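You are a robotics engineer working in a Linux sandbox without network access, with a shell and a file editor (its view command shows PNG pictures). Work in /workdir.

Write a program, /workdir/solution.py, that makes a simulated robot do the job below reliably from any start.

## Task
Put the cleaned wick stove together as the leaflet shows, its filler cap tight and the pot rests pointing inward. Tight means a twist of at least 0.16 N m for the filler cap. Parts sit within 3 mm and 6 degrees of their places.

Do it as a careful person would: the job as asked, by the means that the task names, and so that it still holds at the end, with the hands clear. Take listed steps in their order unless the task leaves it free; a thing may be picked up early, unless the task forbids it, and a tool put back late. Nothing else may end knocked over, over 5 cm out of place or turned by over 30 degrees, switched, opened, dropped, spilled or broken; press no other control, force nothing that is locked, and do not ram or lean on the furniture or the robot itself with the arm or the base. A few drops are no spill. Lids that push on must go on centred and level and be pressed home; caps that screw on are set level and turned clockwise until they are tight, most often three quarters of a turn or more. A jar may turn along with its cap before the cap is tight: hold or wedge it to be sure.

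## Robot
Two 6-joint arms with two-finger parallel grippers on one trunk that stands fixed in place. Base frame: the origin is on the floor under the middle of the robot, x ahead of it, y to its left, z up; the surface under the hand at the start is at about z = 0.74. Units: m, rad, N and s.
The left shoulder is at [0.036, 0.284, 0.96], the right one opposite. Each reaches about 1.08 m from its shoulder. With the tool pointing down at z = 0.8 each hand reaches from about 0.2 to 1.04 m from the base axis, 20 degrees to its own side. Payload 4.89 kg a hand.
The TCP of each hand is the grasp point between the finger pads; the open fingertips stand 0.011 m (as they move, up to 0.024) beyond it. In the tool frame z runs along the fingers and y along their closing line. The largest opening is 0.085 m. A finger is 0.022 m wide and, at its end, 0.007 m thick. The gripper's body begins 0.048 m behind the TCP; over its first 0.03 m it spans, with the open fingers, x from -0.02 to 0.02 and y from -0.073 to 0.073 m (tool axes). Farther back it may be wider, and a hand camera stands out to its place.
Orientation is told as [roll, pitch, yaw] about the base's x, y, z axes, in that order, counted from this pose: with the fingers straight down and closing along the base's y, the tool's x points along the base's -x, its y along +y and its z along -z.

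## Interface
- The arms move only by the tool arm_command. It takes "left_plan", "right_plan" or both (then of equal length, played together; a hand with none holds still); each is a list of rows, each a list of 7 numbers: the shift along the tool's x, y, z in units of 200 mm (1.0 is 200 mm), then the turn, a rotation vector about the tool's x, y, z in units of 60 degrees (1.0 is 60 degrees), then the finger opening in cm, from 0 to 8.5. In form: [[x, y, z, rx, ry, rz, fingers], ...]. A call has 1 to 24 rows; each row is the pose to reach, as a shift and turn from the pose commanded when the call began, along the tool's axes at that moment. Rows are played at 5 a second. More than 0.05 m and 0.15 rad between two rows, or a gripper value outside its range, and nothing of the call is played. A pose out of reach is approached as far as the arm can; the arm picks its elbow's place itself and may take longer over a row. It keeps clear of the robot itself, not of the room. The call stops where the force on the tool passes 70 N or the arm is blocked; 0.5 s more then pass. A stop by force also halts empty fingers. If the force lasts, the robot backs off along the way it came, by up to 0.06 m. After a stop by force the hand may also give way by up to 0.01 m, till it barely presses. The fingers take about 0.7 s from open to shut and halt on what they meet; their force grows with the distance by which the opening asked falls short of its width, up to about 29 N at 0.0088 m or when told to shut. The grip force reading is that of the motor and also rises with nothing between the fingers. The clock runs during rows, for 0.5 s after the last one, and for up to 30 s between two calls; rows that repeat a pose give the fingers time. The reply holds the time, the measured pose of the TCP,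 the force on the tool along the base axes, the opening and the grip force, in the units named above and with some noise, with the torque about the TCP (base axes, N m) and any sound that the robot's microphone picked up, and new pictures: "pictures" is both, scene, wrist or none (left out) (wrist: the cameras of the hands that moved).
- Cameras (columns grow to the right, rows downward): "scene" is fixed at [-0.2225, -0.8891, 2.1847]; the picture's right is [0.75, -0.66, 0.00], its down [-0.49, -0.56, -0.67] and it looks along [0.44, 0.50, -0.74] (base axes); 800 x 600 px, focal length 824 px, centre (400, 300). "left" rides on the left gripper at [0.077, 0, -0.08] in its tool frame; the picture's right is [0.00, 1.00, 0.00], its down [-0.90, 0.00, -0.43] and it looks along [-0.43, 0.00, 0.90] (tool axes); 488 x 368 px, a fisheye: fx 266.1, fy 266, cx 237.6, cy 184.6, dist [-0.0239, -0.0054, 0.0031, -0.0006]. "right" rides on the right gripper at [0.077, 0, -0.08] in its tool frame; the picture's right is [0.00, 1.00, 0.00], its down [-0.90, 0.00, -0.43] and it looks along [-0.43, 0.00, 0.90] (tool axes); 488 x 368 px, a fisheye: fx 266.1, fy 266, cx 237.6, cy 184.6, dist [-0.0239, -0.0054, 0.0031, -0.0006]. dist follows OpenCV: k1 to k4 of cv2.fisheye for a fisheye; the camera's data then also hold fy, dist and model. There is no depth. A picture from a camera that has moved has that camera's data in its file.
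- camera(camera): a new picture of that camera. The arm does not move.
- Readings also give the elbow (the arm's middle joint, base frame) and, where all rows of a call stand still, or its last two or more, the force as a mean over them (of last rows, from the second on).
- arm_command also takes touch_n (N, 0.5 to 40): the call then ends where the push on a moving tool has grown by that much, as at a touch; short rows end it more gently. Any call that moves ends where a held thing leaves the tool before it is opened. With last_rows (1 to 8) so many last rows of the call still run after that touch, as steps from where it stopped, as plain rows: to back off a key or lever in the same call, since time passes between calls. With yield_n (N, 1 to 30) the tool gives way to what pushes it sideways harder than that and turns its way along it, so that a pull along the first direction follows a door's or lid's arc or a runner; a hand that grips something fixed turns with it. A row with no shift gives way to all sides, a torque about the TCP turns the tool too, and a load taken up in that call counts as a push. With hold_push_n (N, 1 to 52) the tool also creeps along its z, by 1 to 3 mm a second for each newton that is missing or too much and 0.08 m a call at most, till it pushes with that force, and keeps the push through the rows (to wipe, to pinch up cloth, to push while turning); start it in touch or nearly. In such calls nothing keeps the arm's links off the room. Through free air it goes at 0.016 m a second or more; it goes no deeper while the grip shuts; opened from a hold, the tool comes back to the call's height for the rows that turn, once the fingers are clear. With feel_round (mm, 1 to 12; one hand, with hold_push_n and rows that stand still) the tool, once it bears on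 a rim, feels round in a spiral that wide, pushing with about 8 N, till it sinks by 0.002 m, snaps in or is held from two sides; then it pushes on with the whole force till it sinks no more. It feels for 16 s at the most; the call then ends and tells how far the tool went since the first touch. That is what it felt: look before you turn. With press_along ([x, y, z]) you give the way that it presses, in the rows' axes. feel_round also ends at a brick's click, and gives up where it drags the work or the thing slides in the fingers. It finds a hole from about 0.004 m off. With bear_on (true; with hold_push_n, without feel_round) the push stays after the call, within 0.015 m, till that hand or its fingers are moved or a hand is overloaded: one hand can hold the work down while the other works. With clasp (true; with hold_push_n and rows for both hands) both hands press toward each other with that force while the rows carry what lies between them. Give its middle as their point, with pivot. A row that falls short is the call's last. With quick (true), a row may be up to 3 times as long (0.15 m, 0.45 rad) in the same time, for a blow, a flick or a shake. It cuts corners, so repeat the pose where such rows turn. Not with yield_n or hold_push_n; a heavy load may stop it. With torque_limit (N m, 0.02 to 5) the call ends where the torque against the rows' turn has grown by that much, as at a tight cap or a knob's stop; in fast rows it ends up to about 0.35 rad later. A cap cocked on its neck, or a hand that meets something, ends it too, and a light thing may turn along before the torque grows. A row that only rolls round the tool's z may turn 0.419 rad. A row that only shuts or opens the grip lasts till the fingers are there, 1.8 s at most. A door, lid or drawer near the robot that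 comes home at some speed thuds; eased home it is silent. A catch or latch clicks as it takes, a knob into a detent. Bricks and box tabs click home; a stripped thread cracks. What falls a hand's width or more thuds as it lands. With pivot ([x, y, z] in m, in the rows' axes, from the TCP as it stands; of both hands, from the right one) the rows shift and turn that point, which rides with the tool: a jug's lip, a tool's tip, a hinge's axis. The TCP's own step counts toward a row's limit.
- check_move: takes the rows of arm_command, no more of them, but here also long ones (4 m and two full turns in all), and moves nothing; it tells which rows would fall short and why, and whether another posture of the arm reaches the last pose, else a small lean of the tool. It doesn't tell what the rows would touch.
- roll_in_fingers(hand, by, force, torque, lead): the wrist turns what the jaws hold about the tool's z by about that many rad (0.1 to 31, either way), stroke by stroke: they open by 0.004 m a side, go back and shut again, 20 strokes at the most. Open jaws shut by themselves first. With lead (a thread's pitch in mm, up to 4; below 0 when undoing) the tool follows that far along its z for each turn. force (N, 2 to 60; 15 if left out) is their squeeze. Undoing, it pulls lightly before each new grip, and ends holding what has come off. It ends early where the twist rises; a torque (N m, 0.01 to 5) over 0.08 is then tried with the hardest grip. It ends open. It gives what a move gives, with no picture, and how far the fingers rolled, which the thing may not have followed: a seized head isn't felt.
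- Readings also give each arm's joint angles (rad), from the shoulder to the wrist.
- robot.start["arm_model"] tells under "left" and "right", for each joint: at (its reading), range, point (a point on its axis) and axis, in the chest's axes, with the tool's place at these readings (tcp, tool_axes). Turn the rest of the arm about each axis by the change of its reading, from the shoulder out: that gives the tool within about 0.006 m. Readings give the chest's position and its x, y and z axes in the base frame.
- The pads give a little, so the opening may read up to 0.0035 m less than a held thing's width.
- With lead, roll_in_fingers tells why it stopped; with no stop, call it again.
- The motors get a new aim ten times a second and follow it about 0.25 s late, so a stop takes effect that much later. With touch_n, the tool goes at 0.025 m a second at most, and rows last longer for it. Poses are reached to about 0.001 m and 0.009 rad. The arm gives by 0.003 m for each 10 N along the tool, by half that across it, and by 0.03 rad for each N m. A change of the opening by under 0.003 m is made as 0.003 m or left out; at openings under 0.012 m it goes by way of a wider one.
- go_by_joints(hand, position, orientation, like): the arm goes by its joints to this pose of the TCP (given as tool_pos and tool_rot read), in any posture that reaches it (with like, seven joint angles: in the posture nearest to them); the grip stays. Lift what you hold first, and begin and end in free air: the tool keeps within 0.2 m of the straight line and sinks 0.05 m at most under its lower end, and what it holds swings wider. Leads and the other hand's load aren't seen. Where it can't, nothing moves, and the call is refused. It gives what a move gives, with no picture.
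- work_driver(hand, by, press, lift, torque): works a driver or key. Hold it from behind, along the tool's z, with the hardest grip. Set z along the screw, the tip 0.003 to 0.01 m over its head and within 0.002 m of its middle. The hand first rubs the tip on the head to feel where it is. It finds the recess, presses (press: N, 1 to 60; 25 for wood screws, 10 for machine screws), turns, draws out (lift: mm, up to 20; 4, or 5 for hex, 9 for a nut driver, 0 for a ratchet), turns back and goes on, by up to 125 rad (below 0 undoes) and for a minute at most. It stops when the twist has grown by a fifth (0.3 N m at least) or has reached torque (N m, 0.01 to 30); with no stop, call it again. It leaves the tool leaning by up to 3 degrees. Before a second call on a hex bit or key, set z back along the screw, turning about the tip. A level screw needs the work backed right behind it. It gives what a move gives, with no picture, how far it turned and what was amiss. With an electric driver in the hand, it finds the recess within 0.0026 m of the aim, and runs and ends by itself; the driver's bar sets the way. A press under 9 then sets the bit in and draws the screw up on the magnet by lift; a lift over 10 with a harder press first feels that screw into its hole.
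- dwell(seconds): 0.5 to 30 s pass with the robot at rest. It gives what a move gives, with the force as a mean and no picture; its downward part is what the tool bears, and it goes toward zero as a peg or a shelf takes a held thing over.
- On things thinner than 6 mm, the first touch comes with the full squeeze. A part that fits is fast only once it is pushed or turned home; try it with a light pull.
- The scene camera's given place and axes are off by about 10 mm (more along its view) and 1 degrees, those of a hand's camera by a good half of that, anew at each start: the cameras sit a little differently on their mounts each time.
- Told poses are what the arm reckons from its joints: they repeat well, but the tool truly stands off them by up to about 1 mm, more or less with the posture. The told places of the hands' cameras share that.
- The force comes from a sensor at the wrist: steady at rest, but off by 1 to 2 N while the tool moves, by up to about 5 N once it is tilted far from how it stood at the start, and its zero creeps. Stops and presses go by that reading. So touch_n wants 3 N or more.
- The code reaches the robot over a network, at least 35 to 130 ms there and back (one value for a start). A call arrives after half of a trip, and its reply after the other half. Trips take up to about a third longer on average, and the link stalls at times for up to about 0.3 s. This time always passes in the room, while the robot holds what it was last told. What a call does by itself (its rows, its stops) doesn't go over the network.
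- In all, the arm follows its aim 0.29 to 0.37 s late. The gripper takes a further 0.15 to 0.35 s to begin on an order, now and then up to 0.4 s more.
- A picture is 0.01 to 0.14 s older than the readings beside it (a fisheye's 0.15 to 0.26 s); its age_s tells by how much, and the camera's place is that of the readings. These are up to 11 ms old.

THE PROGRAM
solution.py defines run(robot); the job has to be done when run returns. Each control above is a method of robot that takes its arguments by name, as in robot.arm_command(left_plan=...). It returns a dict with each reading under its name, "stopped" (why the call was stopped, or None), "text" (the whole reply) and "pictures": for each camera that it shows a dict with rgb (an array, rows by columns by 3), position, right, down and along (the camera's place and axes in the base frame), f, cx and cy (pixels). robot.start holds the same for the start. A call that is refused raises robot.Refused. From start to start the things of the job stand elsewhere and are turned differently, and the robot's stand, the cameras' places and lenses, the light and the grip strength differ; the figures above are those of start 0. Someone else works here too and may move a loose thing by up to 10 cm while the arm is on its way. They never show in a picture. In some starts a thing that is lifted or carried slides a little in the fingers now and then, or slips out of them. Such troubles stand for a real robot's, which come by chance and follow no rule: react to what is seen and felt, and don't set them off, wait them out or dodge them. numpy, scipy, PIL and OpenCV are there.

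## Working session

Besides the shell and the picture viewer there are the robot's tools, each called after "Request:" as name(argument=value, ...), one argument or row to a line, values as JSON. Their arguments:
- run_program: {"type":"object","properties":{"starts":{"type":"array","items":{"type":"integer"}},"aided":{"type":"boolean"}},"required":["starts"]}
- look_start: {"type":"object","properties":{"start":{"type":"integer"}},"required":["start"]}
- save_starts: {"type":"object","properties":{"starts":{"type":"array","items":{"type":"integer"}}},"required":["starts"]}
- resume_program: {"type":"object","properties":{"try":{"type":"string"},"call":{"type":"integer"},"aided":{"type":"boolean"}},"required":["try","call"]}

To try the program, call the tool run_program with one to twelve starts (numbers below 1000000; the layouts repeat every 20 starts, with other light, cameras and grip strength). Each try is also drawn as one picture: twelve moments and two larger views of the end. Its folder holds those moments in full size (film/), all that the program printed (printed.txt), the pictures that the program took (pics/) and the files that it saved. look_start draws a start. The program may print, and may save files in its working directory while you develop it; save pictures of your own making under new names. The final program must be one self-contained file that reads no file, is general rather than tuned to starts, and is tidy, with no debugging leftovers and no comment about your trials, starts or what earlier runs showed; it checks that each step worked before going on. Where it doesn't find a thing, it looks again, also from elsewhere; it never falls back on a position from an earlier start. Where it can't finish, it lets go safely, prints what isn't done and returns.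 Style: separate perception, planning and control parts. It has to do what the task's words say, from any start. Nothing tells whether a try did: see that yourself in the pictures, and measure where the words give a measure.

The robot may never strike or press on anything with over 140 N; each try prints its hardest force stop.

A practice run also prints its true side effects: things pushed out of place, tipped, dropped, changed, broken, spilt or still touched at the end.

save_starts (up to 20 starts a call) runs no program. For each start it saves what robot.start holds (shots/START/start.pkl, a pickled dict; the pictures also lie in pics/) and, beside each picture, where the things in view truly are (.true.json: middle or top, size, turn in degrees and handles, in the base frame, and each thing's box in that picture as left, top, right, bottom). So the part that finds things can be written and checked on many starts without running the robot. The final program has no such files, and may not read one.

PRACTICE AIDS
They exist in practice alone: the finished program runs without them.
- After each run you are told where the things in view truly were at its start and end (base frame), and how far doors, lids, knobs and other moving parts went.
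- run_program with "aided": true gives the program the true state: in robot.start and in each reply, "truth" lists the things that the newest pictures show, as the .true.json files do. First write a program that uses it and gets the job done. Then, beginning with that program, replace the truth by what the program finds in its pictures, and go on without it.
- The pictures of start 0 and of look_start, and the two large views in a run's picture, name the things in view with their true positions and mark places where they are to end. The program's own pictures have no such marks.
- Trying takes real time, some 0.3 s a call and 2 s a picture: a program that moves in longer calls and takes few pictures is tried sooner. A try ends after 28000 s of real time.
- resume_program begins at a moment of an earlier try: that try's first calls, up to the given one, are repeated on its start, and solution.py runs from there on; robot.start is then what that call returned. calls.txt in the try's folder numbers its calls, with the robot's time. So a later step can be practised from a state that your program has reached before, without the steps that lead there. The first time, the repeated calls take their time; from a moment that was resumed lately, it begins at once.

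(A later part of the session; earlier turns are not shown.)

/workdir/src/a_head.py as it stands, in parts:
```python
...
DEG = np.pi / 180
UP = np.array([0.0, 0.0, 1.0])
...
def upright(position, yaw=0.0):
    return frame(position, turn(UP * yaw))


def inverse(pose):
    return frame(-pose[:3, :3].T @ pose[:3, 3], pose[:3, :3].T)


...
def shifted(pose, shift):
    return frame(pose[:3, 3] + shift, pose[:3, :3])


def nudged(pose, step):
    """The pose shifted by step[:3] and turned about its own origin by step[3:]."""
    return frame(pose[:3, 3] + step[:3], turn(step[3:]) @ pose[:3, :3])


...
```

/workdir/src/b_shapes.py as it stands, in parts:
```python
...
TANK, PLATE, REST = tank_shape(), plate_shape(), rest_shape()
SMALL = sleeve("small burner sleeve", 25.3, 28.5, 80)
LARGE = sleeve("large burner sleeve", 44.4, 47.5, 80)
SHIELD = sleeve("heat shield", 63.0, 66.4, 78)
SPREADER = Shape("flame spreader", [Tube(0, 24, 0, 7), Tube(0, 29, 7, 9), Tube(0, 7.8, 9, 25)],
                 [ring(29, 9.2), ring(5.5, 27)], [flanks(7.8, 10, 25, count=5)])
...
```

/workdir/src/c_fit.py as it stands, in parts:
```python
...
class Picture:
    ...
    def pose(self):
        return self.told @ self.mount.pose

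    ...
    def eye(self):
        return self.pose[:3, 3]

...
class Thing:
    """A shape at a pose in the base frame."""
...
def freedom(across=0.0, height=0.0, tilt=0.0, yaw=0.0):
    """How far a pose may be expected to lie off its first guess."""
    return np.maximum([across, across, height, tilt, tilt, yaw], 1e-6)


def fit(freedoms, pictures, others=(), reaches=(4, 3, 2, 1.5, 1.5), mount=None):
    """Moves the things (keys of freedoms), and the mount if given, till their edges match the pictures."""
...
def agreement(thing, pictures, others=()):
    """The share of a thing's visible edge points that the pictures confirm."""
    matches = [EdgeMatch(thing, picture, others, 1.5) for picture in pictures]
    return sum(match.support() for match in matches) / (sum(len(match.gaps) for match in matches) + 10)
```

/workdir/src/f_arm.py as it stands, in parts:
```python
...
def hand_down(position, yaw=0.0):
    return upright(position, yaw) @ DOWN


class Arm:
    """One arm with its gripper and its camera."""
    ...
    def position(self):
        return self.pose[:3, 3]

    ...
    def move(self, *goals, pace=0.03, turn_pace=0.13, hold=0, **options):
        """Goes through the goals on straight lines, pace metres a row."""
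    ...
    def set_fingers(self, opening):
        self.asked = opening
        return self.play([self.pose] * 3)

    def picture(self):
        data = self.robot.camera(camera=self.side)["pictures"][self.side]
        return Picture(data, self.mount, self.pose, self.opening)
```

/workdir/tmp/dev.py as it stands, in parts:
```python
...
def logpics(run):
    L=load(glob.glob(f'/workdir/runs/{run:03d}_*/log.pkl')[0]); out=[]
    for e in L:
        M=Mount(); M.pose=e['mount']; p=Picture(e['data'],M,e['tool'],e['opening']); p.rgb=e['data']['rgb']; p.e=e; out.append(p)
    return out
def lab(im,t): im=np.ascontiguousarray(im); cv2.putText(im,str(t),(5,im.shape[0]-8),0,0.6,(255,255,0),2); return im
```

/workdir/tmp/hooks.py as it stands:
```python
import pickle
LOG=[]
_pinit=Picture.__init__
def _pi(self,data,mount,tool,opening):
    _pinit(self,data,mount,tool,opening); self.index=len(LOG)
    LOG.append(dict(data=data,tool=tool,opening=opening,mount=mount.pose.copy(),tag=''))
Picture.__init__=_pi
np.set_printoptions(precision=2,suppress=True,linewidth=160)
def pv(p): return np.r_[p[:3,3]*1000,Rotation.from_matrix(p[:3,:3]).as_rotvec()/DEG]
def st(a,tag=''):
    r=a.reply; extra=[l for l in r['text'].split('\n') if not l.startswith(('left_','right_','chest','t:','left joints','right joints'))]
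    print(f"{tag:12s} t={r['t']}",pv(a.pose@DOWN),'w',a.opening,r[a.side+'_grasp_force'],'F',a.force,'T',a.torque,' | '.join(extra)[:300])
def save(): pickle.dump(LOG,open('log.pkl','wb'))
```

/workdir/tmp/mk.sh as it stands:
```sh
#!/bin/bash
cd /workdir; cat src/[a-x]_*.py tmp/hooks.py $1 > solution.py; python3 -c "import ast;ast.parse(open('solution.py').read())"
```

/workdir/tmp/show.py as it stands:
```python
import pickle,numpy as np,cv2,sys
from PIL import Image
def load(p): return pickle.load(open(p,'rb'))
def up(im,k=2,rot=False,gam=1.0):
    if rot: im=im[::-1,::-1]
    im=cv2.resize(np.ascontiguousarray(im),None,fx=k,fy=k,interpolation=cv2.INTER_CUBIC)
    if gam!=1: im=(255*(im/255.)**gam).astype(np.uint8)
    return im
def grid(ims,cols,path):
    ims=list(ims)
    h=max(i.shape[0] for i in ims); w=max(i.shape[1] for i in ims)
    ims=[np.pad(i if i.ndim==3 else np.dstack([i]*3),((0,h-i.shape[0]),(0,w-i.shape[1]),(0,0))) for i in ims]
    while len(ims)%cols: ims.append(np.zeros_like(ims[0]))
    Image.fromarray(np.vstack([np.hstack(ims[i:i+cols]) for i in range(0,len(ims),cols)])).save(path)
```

```bash
cd /workdir; cat runs/009_start3/printed.txt | cut -c1-200
```

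```text
    before 0 small burner sleeve [ 532.69 -120.53  744.47   -0.      0.     -0.  ] agree 0.62
down         t=498.3 [ 533.   -120.3   816.6     0.      0.     -0.11] w 0.0788 0.0 F [0.32 0.8  0.57] T [-0.11  0.05 -0.02] 
shut         t=500.8 [ 532.9  -120.3   816.8     0.      0.     -0.11] w 0.0568 35.2 F [0.29 0.78 0.75] T [-0.11  0.02 -0.03] 
    gripped 1 small burner sleeve [ 532.29 -120.2   745.06   -0.18    0.05   -0.  ] agree 0.56
lifted       t=503.2 [ 532.7  -120.4   856.5     0.      0.     -0.23] w 0.0568 36.3 F [ 0.32  0.56 -0.75] T [-0.04  0.02 -0.03] 
    lifted 2 small burner sleeve [ 531.84 -120.15  784.8    -0.11    0.06   -0.11] agree 0.62
    high 3 small burner sleeve [610.87  87.92 974.64  -0.09   0.18  -0.11] agree 0.54
    high 3 stove tank [611.42  87.64 740.42  -0.    -0.     1.08] agree 0.62
hover        t=509.9 [612.8   87.5  941.9    0.11  -0.52  -0.23] w 0.0568 35.9 F [ 0.04  0.41 -0.91] T [-0.09 -0.07 -0.04] 
    hover 4 small burner sleeve [611.89  87.89 870.45   0.02   0.05  -0.11] agree 0.44
    hover 4 stove tank [611.67  87.81 740.83  -0.     0.     1.15] agree 0.71
set          t=514.1 [612.4   87.1  922.7    0.11  -0.52  -0.23] w 0.0568 35.2 F [-0.1  0.   0.5] T [-0.02 -0.04 -0.02] stopped in row 12 (right hand): the force on the tool changed by as much as was 
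  in tank frame [ -0.18  -0.31 110.42   0.02   0.05  -1.27]
    set 5 small burner sleeve [612.64  87.15 851.25  -0.14  -0.36  -0.11] agree 0.51
    set 5 stove tank [611.66  87.75 740.99  -0.     0.     1.16] agree 0.70
open         t=515.7 [612.4   87.2  922.7    0.11  -0.52  -0.23] w 0.068 0.0 F [-0.08  0.21  0.47] T [-0.07 -0.06 -0.03] 
up           t=518.1 [612.5   87.1  972.6    0.11  -0.52  -0.23] w 0.068 0.0 F [ 0.14  0.12 -0.07] T [-0.03 -0.01 -0.05] 
    after 6 small burner sleeve [612.35  86.79 850.53  -0.31   0.03  -0.11] agree 0.59
    after 6 stove tank [611.46  87.55 740.76  -0.    -0.     1.12] agree 0.66
  in tank frame [  0.87  -0.78 109.78  -0.31   0.03  -1.23]
    before 7 large burner sleeve [ 664.49 -138.54  744.63    0.      0.      0.  ] agree 0.73
down         t=525.8 [664.7  -93.4  832.2   -0.29  -0.17  -0.12] w 0.0239 0.2 F [-0.01  0.53  0.1 ] T [-0.11  0.   -0.02] 
shut         t=527.6 [664.7  -93.4  832.1   -0.23  -0.17  -0.23] w 0.0043 32.9 F [-0.11  0.57  0.16] T [-0.04  0.   -0.02] 
    gripped 8 large burner sleeve [ 664.16 -139.14  745.25    0.01    0.12   -0.  ] agree 0.67
lifted       t=530.1 [664.6  -93.6  871.9   -0.23  -0.17  -0.11] w 0.0043 33.2 F [-0.1   0.53 -1.16] T [-0.05 -0.05 -0.03] 
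    lifted 9 large burner sleeve [ 664.24 -138.96  784.87    0.08    0.08    0.11] agree 0.69
    high 10 large burner sleeve [611.7   86.93 974.74  -0.13  -0.31   0.11] agree 0.72
    high 10 stove tank [611.62  87.23 740.53  -0.    -0.     1.18] agree 0.58
hover        t=535.9 [ 611.8   132.4  1028.2    -0.23   -0.17   -0.11] w 0.0041 32.5 F [ 0.01  0.47 -0.91] T [ 0.01 -0.04 -0.01] 
    hover 11 large burner sleeve [611.96  86.89 939.93  -0.05  -0.32   0.11] agree 0.68
    hover 11 stove tank [611.51  87.21 740.5   -0.    -0.     1.1 ] agree 0.58
hover        t=538.0 [612.1  132.7  958.1    0.11   0.29  -0.11] w 0.0041 32.7 F [ 0.19  0.45 -1.  ] T [0.01 0.   0.  ] 
    hover 12 large burner sleeve [611.08  88.06 869.79   0.29   0.45   0.11] agree 0.61
    hover 12 stove tank [611.56  87.68 741.13  -0.    -0.     1.18] agree 0.59
set          t=542.6 [611.8  133.4  939.3   -0.11  -0.11  -0.11] w 0.0041 32.6 F [0.  0.1 0.7] T [-0.01  0.05  0.  ] stopped in row 13 (right hand): the force on the tool changed by as much as was ask
  in tank frame [ -0.15   0.73 110.04   0.06   0.05  -1.06]
    set 13 large burner sleeve [611.02  88.46 851.35   0.07   0.16   0.11] agree 0.61
    set 13 stove tank [611.35  87.58 741.4   -0.    -0.     1.22] agree 0.62
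open         t=544.1 [611.8  133.4  939.2   -0.11  -0.11  -0.11] w 0.012 0.0 F [0.04 0.36 0.04] T [-0.04 -0.04  0.  ] 
up           t=546.6 [611.7  133.2  989.    -0.11  -0.11  -0.11] w 0.012 0.1 F [0.01 0.11 0.  ] T [-0.01 -0.01 -0.04] 
    after 14 large burner sleeve [610.96  87.87 850.61   0.     0.4    0.11] agree 0.66
    after 14 stove tank [611.53  87.3  741.16  -0.    -0.     1.17] agree 0.58
  in tank frame [ -0.55   0.58 109.45   0.     0.4   -1.06]
    before 15 flame spreader [ 353.79 -147.16  740.63   -0.     -0.      0.  ] agree 0.58
down         t=555.6 [ 353.8  -146.9   774.4    -0.11   -0.      0.4 ] w 0.04 0.1 F [0.37 0.17 0.17] T [ 0.    0.02 -0.03] 
shut         t=557.5 [ 354.   -146.7   776.1    -0.11   -0.11    0.4 ] w 0.016 35.2 F [-0.12 -0.18  3.66] T [ 0.    0.02 -0.03] 
    gripped 16 flame spreader [ 353.5  -146.67  740.76   -0.2    -1.4    -0.  ] agree 0.51
lifted       t=560.0 [ 354.1  -147.3   814.5    -0.11   -0.      0.4 ] w 0.016 36.1 F [ 0.22  0.47 -0.46] T [-0.07  0.04 -0.04] 
    lifted 17 flame spreader [ 353.79 -147.41  778.66   -0.06   -1.37   -0.  ] agree 0.60
    high 18 flame spreader [ 613.19   85.92 1048.75   -0.22    0.05   -0.12] agree 0.56
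    high 18 stove tank [611.65  87.48 740.88  -0.    -0.     1.14] agree 0.51
hover        t=568.0 [612.    87.   974.7    0.51   1.2    0.28] w 0.016 35.7 F [ 0.11  0.34 -0.6 ] T [-0.06 -0.01 -0.02] 
    hover 19 flame spreader [611.37  87.14 939.26   0.24  -0.41  -0.13] agree 0.41
    hover 19 stove tank [611.59  87.64 740.81  -0.    -0.     1.13] agree 0.61
set          t=571.9 [612.9   87.9  959.9    0.4    1.89   0.28] w 0.016 35.9 F [ 0.1 -0.1 -0.1] T [-0.01  0.01 -0.03] stopped in row 10 (right hand): the force on the tool changed by as much as was a
  in tank frame [  0.27   0.32 183.66   0.12   0.28  -1.25]
    set 20 flame spreader [611.83  88.17 925.01   0.35   0.55  -0.13] agree 0.39
    set 20 stove tank [611.4   87.81 740.81  -0.    -0.     1.14] agree 0.63
open         t=573.6 [613.    87.9  959.9    0.4    1.89   0.28] w 0.0304 0.1 F [ 0.21  0.08 -0.27] T [-0.03  0.02 -0.02] 
up           t=576.0 [ 612.8    87.8  1009.6     0.4     1.89    0.28] w 0.0304 0.1 F [ 0.11  0.03 -0.58] T [ 0.01 -0.01 -0.05] 
    after 21 flame spreader [611.93  87.84 925.     0.19   0.53  -0.13] agree 0.44
    after 21 stove tank [611.55  87.61 740.5   -0.    -0.     1.1 ] agree 0.60
  in tank frame [  0.38   0.21 184.5    0.2    0.53  -1.23]
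    before 22 heat shield [ 659.77 -282.21  744.5    -0.     -0.      0.  ] agree 0.67
down         t=585.1 [ 660.4  -346.5   829.5     0.11    0.11   -0.23] w 0.0244 0.0 F [-0.22  0.23  0.06] T [ 0.   -0.12  0.  ] 
shut         t=586.9 [ 660.3  -346.5   829.5     0.      0.11   -0.11] w 0.0043 33.1 F [-0.53  0.34  0.31] T [-0.06 -0.14  0.03] 
    gripped 23 heat shield [ 660.78 -282.4   745.01   -0.04    0.05   -0.  ] agree 0.66
lifted       t=589.4 [ 659.8  -346.9   869.6    -0.29    0.12   -0.17] w 0.0043 33.4 F [ 0.05 -0.12 -1.96] T [-0.07 -0.02 -0.04] 
    lifted 24 heat shield [ 660.51 -283.3   784.35   -0.47    0.06   -0.06] agree 0.74
    high 25 heat shield [611.07  87.6  975.24  -0.32  -0.06  -0.11] agree 0.67
    high 25 stove tank [612.14  87.88 740.58  -0.    -0.     1.02] agree 0.56
hover        t=596.3 [ 611.5    23.   1024.5     0.63    0.11   -0.23] w 0.0043 33.1 F [-0.03  0.67 -1.44] T [-0.22 -0.03  0.  ] 
    hover 26 heat shield [612.18  87.72 940.48   0.12   0.05  -0.11] agree 0.63
    hover 26 stove tank [611.8   87.62 740.63  -0.    -0.     1.06] agree 0.55
hover        t=598.4 [611.1   22.9  954.5    0.63   0.11  -0.23] w 0.0043 33.2 F [ 0.04  0.59 -1.46] T [-0.18 -0.08 -0.01] 
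    hover 27 heat shield [611.39  87.36 870.46  -0.03   0.23  -0.12] agree 0.64
    hover 27 stove tank [611.76  87.64 740.41  -0.    -0.     1.21] agree 0.59
set          t=602.8 [611.7   23.5  936.     0.63  -0.29  -0.23] w 0.0043 33.3 F [0.4 0.4 0.2] T [-0.11  0.08 -0.03] stopped in row 13 (right hand): the force on the tool changed by as much as was ask
  in tank frame [  0.82   0.3  111.55  -0.03  -0.17  -1.32]
    set 28 heat shield [612.64  87.38 851.92  -0.19  -0.44  -0.12] agree 0.66
    set 28 stove tank [611.45  87.66 740.43  -0.    -0.     1.24] agree 0.55
open         t=604.3 [611.7   23.   936.2    0.63  -0.29  -0.23] w 0.0116 0.1 F [ 0.21 -1.44  1.1 ] T [-0.09  0.01 -0.03] 
up           t=606.8 [611.1   24.1  986.1    0.63  -0.29  -0.23] w 0.012 0.0 F [ 0.32  0.17 -0.49] T [-0.04  0.05 -0.02] 
    after 29 heat shield [612.29  87.36 851.01  -0.39  -0.06  -0.11] agree 0.71
    after 29 stove tank [611.41  87.8  740.53  -0.    -0.     1.13] agree 0.58
  in tank frame [  0.87  -0.45 110.48  -0.39  -0.06  -1.24]
```

View /workdir/runs/009_start3/film.png

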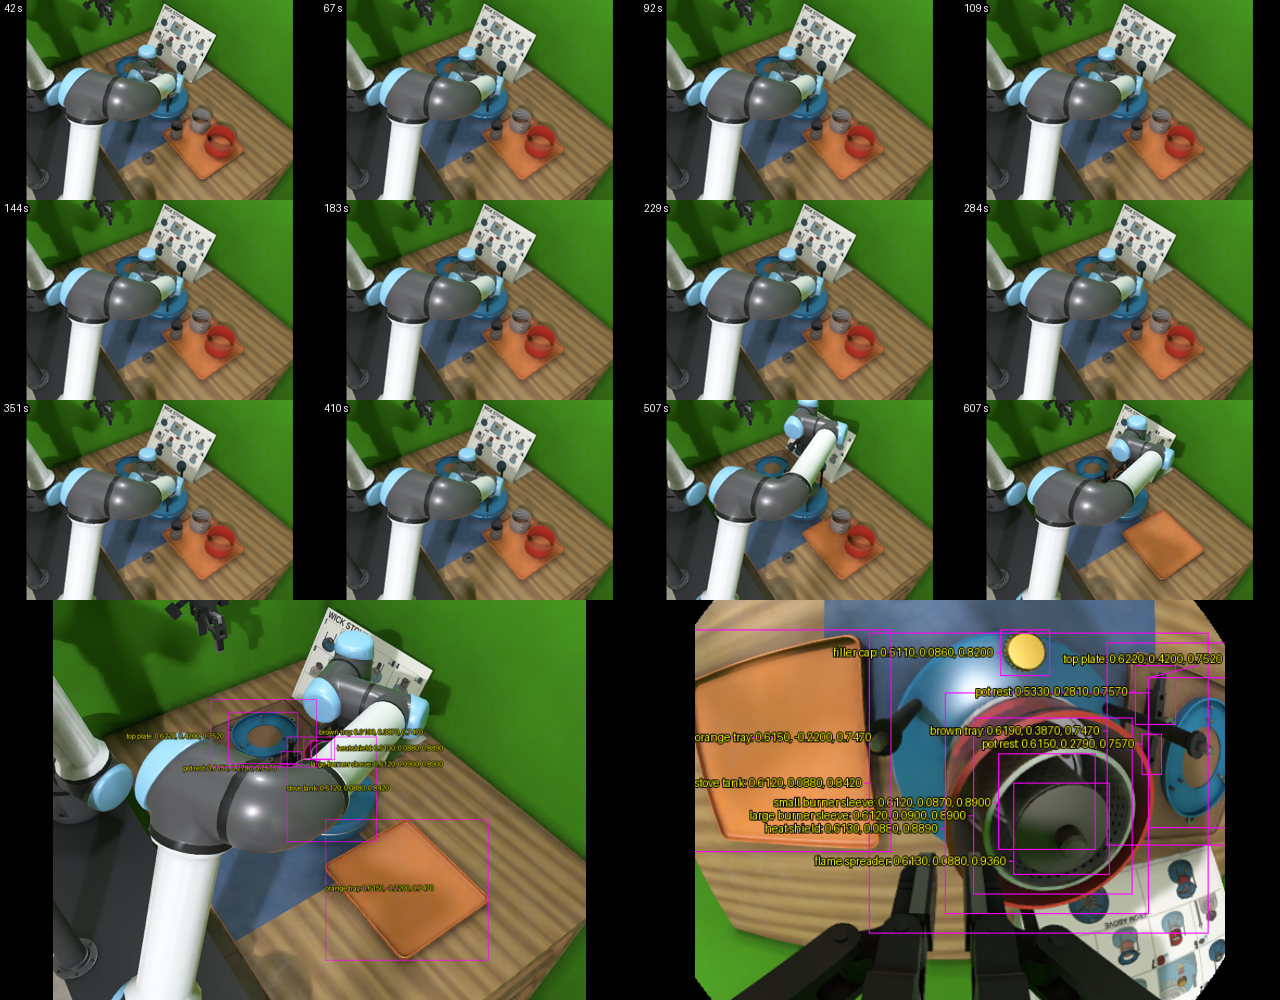

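```bash
cd /workdir; tail -3 runs/009_start3/calls.txt; cat > tmp/e3.py <<'EOF'
def run(robot):
    try: go(robot)
    finally: save()
def look(R,fr,others=(),tag='',reaches=(6,4,3,2,1.5,1.5)):
    p=R.picture(); LOG[-1]['tag']=tag; fit(fr,[p],others,reaches)
    LOG[-1]['things']=[(t.shape.name,t.pose.copy()) for t in list(fr)+[o for o in others if o not in fr]]
    for t in fr: print('   ',tag,p.index,t.shape.name,pv(t.pose),'agree %.2f'%agreement(t,[p],list(fr)+list(others)))
    return p
def go(robot):
    R=Arm(robot,'right'); R.move(shifted(R.pose,UP*0.05),hand_down([0.45,-0.35,1.05]))
    L=Arm(robot,'left'); L.mount.pose=nudged(np.eye(4),np.array([2.1,4.06,4.33,-9.13,-2.28,-5.34])*1e-3)
    tank=Thing(TANK,upright([0.6115,0.0876,0.7405],1.1*DEG))
    placed=[Thing(s,shifted(tank.pose,UP*h)) for s,h in ((SMALL,0.11),(LARGE,0.11),(SHIELD,0.11),(SPREADER,0.183))]
    part=Thing(PLATE,upright([0.612,0.419,0.7445],6.7*DEG))
    L.asked=0.024
    L.move(hand_down([0.6,0.42,1.0]),hand_down([0.62,0.42,0.90]),hold=2)
    look(L,{part:freedom(0.005,0.001,0,3*DEG)},tag='over')
    grip=hand_down([0,0.0970,0.0035+0.0235]); g=lambda: part.pose@grip
    L.move(shifted(g(),UP*0.04),hold=2)
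    look(L,{part:freedom(0.003,0.001,0,2*DEG)},tag='before')
    L.move(shifted(g(),UP*0.02),hold=1); s=L.move(g(),pace=0.005,touch_n=5,hold=2); st(L,'down')
    L.set_fingers(0); st(L,'shut')
    look(L,{part:freedom(0.003,0.001,3*DEG,2*DEG)},tag='gripped')
    hold=inverse(L.pose)@part.pose
    for dz in (0.01,0.01,0.02):
        L.move(shifted(L.pose,UP*dz),pace=0.005,hold=4); st(L,'lifted')
        part.pose=L.pose@hold
        look(L,{part:freedom(0.003,0.005,5*DEG,2*DEG)},tag='lifted',reaches=(12,8,6,4,3,2,1.5)); hold=inverse(L.pose)@part.pose
    robot.dwell(seconds=20)
    look(L,{part:freedom(0.003,0.005,5*DEG,2*DEG)},tag='dwelt',reaches=(12,8,6,4,3,2,1.5)); hold=inverse(L.pose)@part.pose
    tgt=lambda h: shifted(tank.pose,UP*(0.1925+h))@inverse(hold)
    high=tgt(0.06)
    L.move(shifted(L.pose,UP*(high[2,3]-L.position[2])),high,pace=0.02,hold=2); part.pose=L.pose@hold; st(L,'high')
    look(L,{part:freedom(0.003,0.002,5*DEG,2*DEG),tank:freedom(0.003,0.001,0,2*DEG)},placed,tag='high'); hold=inverse(L.pose)@part.pose
    for h in (0.03,0.02):
        L.move(tgt(h),pace=0.015,hold=2); part.pose=L.pose@hold; st(L,'hover')
        look(L,{part:freedom(0.002,0.001,2*DEG,1*DEG),tank:freedom(0.002,0.001,0,1*DEG)},placed,tag='hover'); hold=inverse(L.pose)@part.pose
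    L.move(tgt(h),hold=2)
    s=L.move(tgt(-0.004),pace=0.002,touch_n=5,hold=0); st(L,'set'); part.pose=L.pose@hold; print('  in tank frame',pv(inverse(tank.pose)@part.pose))
    look(L,{part:freedom(0.002,0.002,2*DEG,1*DEG),tank:freedom(0.002,0.001,0,1*DEG)},placed,tag='set')
    L.set_fingers(0.02); st(L,'open')
    L.move(shifted(L.pose,UP*0.05),pace=0.008,hold=2); st(L,'up')
    look(L,{part:freedom(0.002,0.002,2*DEG,1*DEG),tank:freedom(0.002,0.001,0,1*DEG)},placed,tag='after'); print('  in tank frame',pv(inverse(tank.pose)@part.pose))
    L.move(L.pose)
EOF
tmp/mk.sh tmp/e3.py
```

```text
371 604.3 s arm_command
372 606.8 s arm_command
373 606.8 s camera
```

Request:
resume_program(
  try="009_start3",
  call=372,
)

```text
start 3: the program ran to its end; ended at 666 s after 31 calls; force stops 0; side effects: none; picture: runs/010_start3/film.png
truly, at the start (base frame, m): stove tank middle [0.612, 0.088, 0.842], turned -88.0 degrees; small burner sleeve middle [0.533, -0.12, 0.784], turned 180.0 degrees; large burner sleeve middle [0.665, -0.138, 0.784], turned 180.0 degrees; flame spreader middle [0.354, -0.147, 0.753], turned 68.0 degrees; heat shield middle [0.66, -0.282, 0.783], turned 180.0 degrees; top plate middle [0.622, 0.42, 0.752], turned -83.0 degrees; pot rest middle [0.533, 0.281, 0.757], turned -1.0 degrees; pot rest middle [0.615, 0.279, 0.757], turned -1.0 degrees; pot rest middle [0.697, 0.277, 0.757], turned -1.0 degrees; filler cap middle [0.525, -0.325, 0.752], turned 180.0 degrees; orange tray middle [0.615, -0.22, 0.747], turned -90.0 degrees; brown tray middle [0.619, 0.387, 0.747], turned -91.0 degrees; stove leaflet middle [0.901, 0.338, 0.873], turned -85.0 degrees
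truly, at the end (base frame, m): stove tank middle [0.612, 0.088, 0.842], turned -89.0 degrees; small burner sleeve middle [0.612, 0.087, 0.89], turned -178.0 degrees; large burner sleeve middle [0.612, 0.09, 0.89], turned -179.0 degrees; flame spreader middle [0.613, 0.088, 0.936], turned 74.0 degrees; heat shield middle [0.612, 0.088, 0.889], turned 179.0 degrees; top plate middle [0.594, 0.436, 0.758], turned -96.0 degrees; pot rest middle [0.533, 0.281, 0.757], turned -1.0 degrees; pot rest middle [0.615, 0.279, 0.757], turned -1.0 degrees; pot rest middle [0.697, 0.277, 0.757], turned -1.0 degrees; filler cap middle [0.511, 0.086, 0.82], turned 180.0 degrees; brown tray middle [0.619, 0.387, 0.747], turned -91.0 degrees; stove leaflet middle [0.901, 0.338, 0.873], turned -85.0 degrees; orange tray middle [0.615, -0.22, 0.747], turned -90.0 degrees
9  0.74] T [ 0.02  0.25 -0.08] 
    gripped 2 top plate [614.16 419.1  744.99   0.28  -0.02   7.53] agree 0.75
lifted       t=622.0 [602.   515.7  787.3    0.26  -0.62   6.3 ] w 0.0041 32.4 F [ 0.39 -0.6  -1.94] T [ 0.13  0.07 -0.06] 
    lifted 3 top plate [614.5  419.76 751.48   2.19  -0.31   7.78] agree 0.77
lifted       t=624.1 [601.9  515.7  797.1    0.32  -0.61   6.3 ] w 0.0043 32.5 F [ 0.27 -0.32 -1.93] T [ 0.11  0.09 -0.04] 
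    lifted 4 top plate [614.34 420.78 756.72   5.26   0.07   7.86] agree 0.75
lifted       t=626.6 [601.8  515.7  817.     0.2   -0.51   6.3 ] w 0.0043 33.1 F [ 0.48 -0.61 -2.05] T [ 0.16  0.17 -0.04] 
    lifted 5 top plate [615.18 422.03 780.02   8.32  -7.32   8.02] agree 0.36
    dwelt 6 top plate [615.25 422.25 780.33   8.76  -7.48   8.12] agree 0.36
high         t=648.9 [601.9  515.6  932.3    0.15  -0.68   6.3 ] w 0.0 26.9 F [ 0.6 -0.4 -0.3] T [ 0.07  0.07 -0.03] stopped in row 6 (left hand): the held thing left the tool; the commanded pose is now the measured one
    high 7 top plate [613.53 423.89 895.85  12.58  -3.54   8.14] agree 0.14
    high 7 stove tank [611.5  87.6 740.5   0.    0.    1.1] agree 0.00
hover        t=655.3 [612.9  186.6  979.3  -12.29   3.17  -0.52] w 0.0 26.7 F [-0.2 -0.6  0.1] T [ 0.1  -0.03 -0.02] 
    hover 8 top plate [610.69  88.81 963.49   1.23   1.56   1.03] agree 0.15
    hover 8 stove tank [612.5   88.11 740.28   0.    -0.     0.09] agree 0.28
hover        t=656.6 [615.9  186.2  965.7  -13.66   2.08  -1.89] w 0.0 26.8 F [ 0.46 -0.69  0.58] T [ 0.11  0.04 -0.04] 
    hover 9 top plate [611.67  87.12 952.46  -1.23   0.68  -0.22] agree 0.12
    hover 9 stove tank [612.79  88.14 740.26   0.    -0.    -0.13] agree 0.30
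set          t=661.0 [616.9  186.7  945.   -12.35   1.81  -1.82] w 0.0 27.0 F [ 0.3 -0.2  0. ] T [ 0.06  0.04 -0.04] 
  in tank frame [  0.08  -0.19 189.23   0.08   0.4   -0.01]
    set 10 top plate [612.86  87.23 929.95   1.08   2.17  -0.15] agree 0.19
    set 10 stove tank [612.47  88.11 740.28   0.    -0.    -0.02] agree 0.24
open         t=662.8 [616.8  186.7  945.1  -12.35   1.81  -1.82] w 0.02 0.1 F [ 0.55 -0.21  0.27] T [ 0.08  0.05 -0.04] 
up           t=665.2 [616.5  186.9  994.7  -12.35   1.81  -1.82] w 0.02 0.0 F [ 0.47 -0.26 -0.04] T [ 0.    0.09 -0.04] 
    after 11 top plate [612.35  85.2  927.83   1.55   2.86  -0.43] agree 0.20
    after 11 stove tank [610.92  88.21 740.29   0.    -0.    -0.15] agree 0.35
  in tank frame [  1.43  -3.01 187.53   1.55   2.86  -0.28]
```

```bash
cd /workdir; head -8 runs/010_start3/printed.txt | cut -c1-200; python3 - <<'EOF'
exec(open('tmp/dev.py').read())
P=logpics(10)
grid([lab(up(p.rgb,1,True,0.7),p.e['tag']) for p in P[:8]],3,'tmp/a.png')
EOF
```

```text
    over 0 top plate [612.52 418.93 745.15  -0.    -0.     6.76] agree 0.87
    before 1 top plate [612.86 419.29 744.94  -0.    -0.     6.76] agree 0.83
down         t=618.2 [602.3  515.8  777.6    0.15  -0.62   6.3 ] w 0.0244 0.1 F [ 0.4 -0.2  2. ] T [0.06 0.01 0.  ] stopped in row 6 (left hand): the force on the tool changed by as much as was asked;
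shut         t=619.9 [602.2  515.8  777.6    0.15  -0.62   6.19] w 0.0041 33.2 F [ 0.23 -0.09  0.74] T [ 0.02  0.25 -0.08] 
    gripped 2 top plate [614.16 419.1  744.99   0.28  -0.02   7.53] agree 0.75
lifted       t=622.0 [602.   515.7  787.3    0.26  -0.62   6.3 ] w 0.0041 32.4 F [ 0.39 -0.6  -1.94] T [ 0.13  0.07 -0.06] 
    lifted 3 top plate [614.5  419.76 751.48   2.19  -0.31   7.78] agree 0.77
lifted       t=624.1 [601.9  515.7  797.1    0.32  -0.61   6.3 ] w 0.0043 32.5 F [ 0.27 -0.32 -1.93] T [ 0.11  0.09 -0.04] 
```

View /workdir/tmp/a.png

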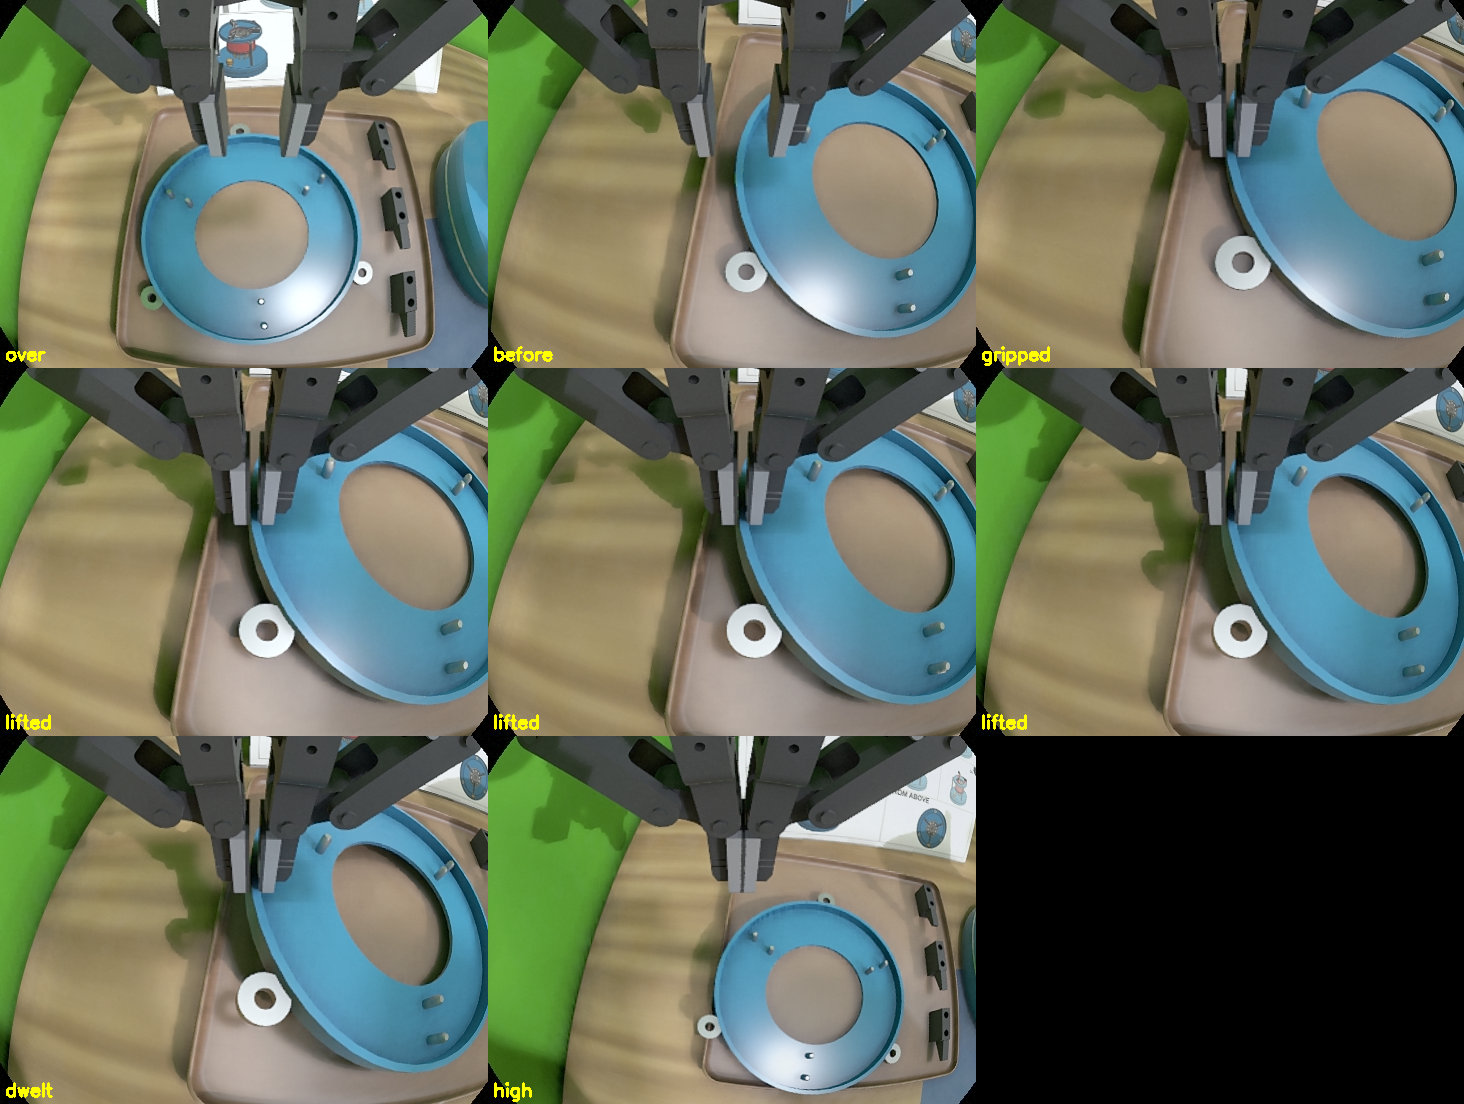

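```bash
cd /workdir; sed -i 's/grip=hand_down(\[0,0.0970,0.0035+0.0235\])/grip=hand_down([0,-0.0970,0.001+0.0215])/; s/L.asked=0.024/L.asked=0.02/' tmp/e3.py; sed -i "s/    L.set_fingers(0); st(L,'shut')/    L.move(shifted(L.pose,UP*0.0007),hold=1); L.set_fingers(0); st(L,'shut')/" tmp/e3.py; tmp/mk.sh tmp/e3.py
```

```text
(no output)
```

Request:
resume_program(
  try="009_start3",
  call=372,
)

```text
start 3: the program ran to its end; ended at 667 s after 32 calls; force stops 0; side effects: none; picture: runs/011_start3/film.png
truly, at the start (base frame, m): stove tank middle [0.612, 0.088, 0.842], turned -88.0 degrees; small burner sleeve middle [0.533, -0.12, 0.784], turned 180.0 degrees; large burner sleeve middle [0.665, -0.138, 0.784], turned 180.0 degrees; flame spreader middle [0.354, -0.147, 0.753], turned 68.0 degrees; heat shield middle [0.66, -0.282, 0.783], turned 180.0 degrees; top plate middle [0.622, 0.42, 0.752], turned -83.0 degrees; pot rest middle [0.533, 0.281, 0.757], turned -1.0 degrees; pot rest middle [0.615, 0.279, 0.757], turned -1.0 degrees; pot rest middle [0.697, 0.277, 0.757], turned -1.0 degrees; filler cap middle [0.525, -0.325, 0.752], turned 180.0 degrees; orange tray middle [0.615, -0.22, 0.747], turned -90.0 degrees; brown tray middle [0.619, 0.387, 0.747], turned -91.0 degrees; stove leaflet middle [0.901, 0.338, 0.873], turned -85.0 degrees
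truly, at the end (base frame, m): stove tank middle [0.612, 0.088, 0.842], turned -89.0 degrees; small burner sleeve middle [0.612, 0.087, 0.89], turned -178.0 degrees; large burner sleeve middle [0.612, 0.09, 0.89], turned -179.0 degrees; flame spreader middle [0.613, 0.088, 0.936], turned 74.0 degrees; heat shield middle [0.612, 0.088, 0.889], turned 179.0 degrees; top plate middle [0.619, 0.09, 0.949], turned -86.0 degrees; pot rest middle [0.533, 0.281, 0.757], turned -1.0 degrees; pot rest middle [0.615, 0.279, 0.757], turned -1.0 degrees; filler cap middle [0.511, 0.086, 0.82], turned 180.0 degrees; orange tray middle [0.615, -0.22, 0.747], turned -90.0 degrees
.08   5.8 ] agree 0.69
lifted       t=622.9 [624.9  322.8  781.7   -0.25   0.27   6.93] w 0.0043 33.3 F [ 0.5  -0.45 -2.82] T [-0.18  0.   -0.01] 
    lifted 3 top plate [614.48 419.22 751.62  -2.04  -0.45   5.6 ] agree 0.69
lifted       t=625.0 [625.   322.8  791.5   -0.25   0.27   6.93] w 0.0043 33.5 F [ 0.42 -0.15 -2.55] T [-0.19  0.03 -0.02] 
    lifted 4 top plate [614.94 418.97 761.09  -3.65  -1.14   5.38] agree 0.63
lifted       t=627.5 [624.9  322.6  811.1   -0.25   0.27   6.93] w 0.0043 33.1 F [ 0.21  0.02 -2.96] T [-0.23 -0.01 -0.04] 
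    lifted 5 top plate [615.03 418.66 779.94  -3.84  -0.89   5.43] agree 0.61
    dwelt 6 top plate [615.   418.59 779.03  -4.16  -0.75   5.45] agree 0.59
high         t=655.4 [ 614.4   -10.7  1017.7     4.      0.55    2.68] w 0.0043 33.0 F [ 0.26 -0.46 -2.27] T [-0.23  0.03 -0.01] 
    high 7 top plate [611.47  88.07 992.2    0.43   0.62   0.9 ] agree 0.63
    high 7 stove tank [608.13  88.83 740.63  -0.     0.     3.15] agree 0.26
hover        t=657.0 [614.8   -9.7  990.     3.73  -0.08   4.53] w 0.0043 33.8 F [ 0.51 -0.59 -2.51] T [-0.21  0.02  0.  ] 
    hover 8 top plate [609.15  88.84 964.     0.13  -0.16   2.76] agree 0.63
    hover 8 stove tank [607.48  88.3  740.53  -0.    -0.     2.51] agree 0.36
hover        t=658.3 [612.6   -9.7  979.5    3.6    0.31   4.46] w 0.0043 32.9 F [ 0.5  -0.68 -2.58] T [-0.14  0.06  0.  ] 
    hover 9 top plate [607.04  88.62 953.    -0.08   0.24   2.67] agree 0.64
    hover 9 stove tank [607.33  88.57 740.57  -0.    -0.     2.39] agree 0.43
set          t=661.6 [613.1  -10.1  971.9    3.78   0.13   4.01] w 0.0043 32.7 F [ 1.  -0.3 -2. ] T [-0.19  0.13 -0.01] stopped in row 7 (left hand): the force on the tool changed by as much as was asked; the commanded pose now lies on the row's line, as far along as the tool got
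  in tank frame [  1.06  -0.27 205.13   0.1    0.08  -0.18]
    set 10 top plate [608.03  88.53 947.56   1.19   0.47   2.36] agree 0.63
    set 10 stove tank [607.76  88.5  740.55  -0.    -0.     2.43] agree 0.41
open         t=663.3 [612.3   -9.7  971.8    3.78   0.13   4.01] w 0.02 0.0 F [ 0.78 -0.39 -0.24] T [0.05 0.06 0.  ] 
up           t=665.8 [ 612.3    -9.8  1022.      3.78    0.13    4.01] w 0.02 0.0 F [ 0.16 -0.33 -0.07] T [0.08 0.06 0.  ] 
    after 11 top plate [609.58  89.27 942.61   3.44  -2.16   3.43] agree 0.74
    after 11 stove tank [607.39  88.55 740.58  -0.    -0.     2.7 ] agree 0.35
  in tank frame [  2.22   0.62 202.03   3.39  -2.24   0.73]
```

```bash
cd /workdir; head -18 runs/011_start3/printed.txt | cut -c1-200; python3 - <<'EOF'
exec(open('tmp/dev.py').read())
P=logpics(11)
grid([lab(up(p.rgb,1,True,0.7),p.e['tag']) for p in P[3:12]],3,'tmp/a.png')
EOF
```

```text
    over 0 top plate [612.61 418.94 745.15  -0.    -0.     6.75] agree 0.87
    before 1 top plate [612.67 419.2  745.09  -0.    -0.     6.76] agree 0.75
down         t=618.1 [624.9  322.9  771.2    0.22   0.24   6.93] w 0.0204 0.1 F [ 1.  -0.1  0.9] T [ 0.05  0.07 -0.02] stopped in row 5 (left hand): the force on the tool changed by as much as was ask
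shut         t=620.8 [624.6  323.   772.1    0.21   0.24   6.99] w 0.0041 33.3 F [ 0.32 -0.36  0.59] T [0.07 0.36 0.06] 
    gripped 2 top plate [613.88 419.7  744.86  -0.44   0.08   5.8 ] agree 0.69
lifted       t=622.9 [624.9  322.8  781.7   -0.25   0.27   6.93] w 0.0043 33.3 F [ 0.5  -0.45 -2.82] T [-0.18  0.   -0.01] 
    lifted 3 top plate [614.48 419.22 751.62  -2.04  -0.45   5.6 ] agree 0.69
lifted       t=625.0 [625.   322.8  791.5   -0.25   0.27   6.93] w 0.0043 33.5 F [ 0.42 -0.15 -2.55] T [-0.19  0.03 -0.02] 
    lifted 4 top plate [614.94 418.97 761.09  -3.65  -1.14   5.38] agree 0.63
lifted       t=627.5 [624.9  322.6  811.1   -0.25   0.27   6.93] w 0.0043 33.1 F [ 0.21  0.02 -2.96] T [-0.23 -0.01 -0.04] 
    lifted 5 top plate [615.03 418.66 779.94  -3.84  -0.89   5.43] agree 0.61
    dwelt 6 top plate [615.   418.59 779.03  -4.16  -0.75   5.45] agree 0.59
high         t=655.4 [ 614.4   -10.7  1017.7     4.      0.55    2.68] w 0.0043 33.0 F [ 0.26 -0.46 -2.27] T [-0.23  0.03 -0.01] 
    high 7 top plate [611.47  88.07 992.2    0.43   0.62   0.9 ] agree 0.63
    high 7 stove tank [608.13  88.83 740.63  -0.     0.     3.15] agree 0.26
hover        t=657.0 [614.8   -9.7  990.     3.73  -0.08   4.53] w 0.0043 33.8 F [ 0.51 -0.59 -2.51] T [-0.21  0.02  0.  ] 
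    hover 8 top plate [609.15  88.84 964.     0.13  -0.16   2.76] agree 0.63
    hover 8 stove tank [607.48  88.3  740.53  -0.    -0.     2.51] agree 0.36
```

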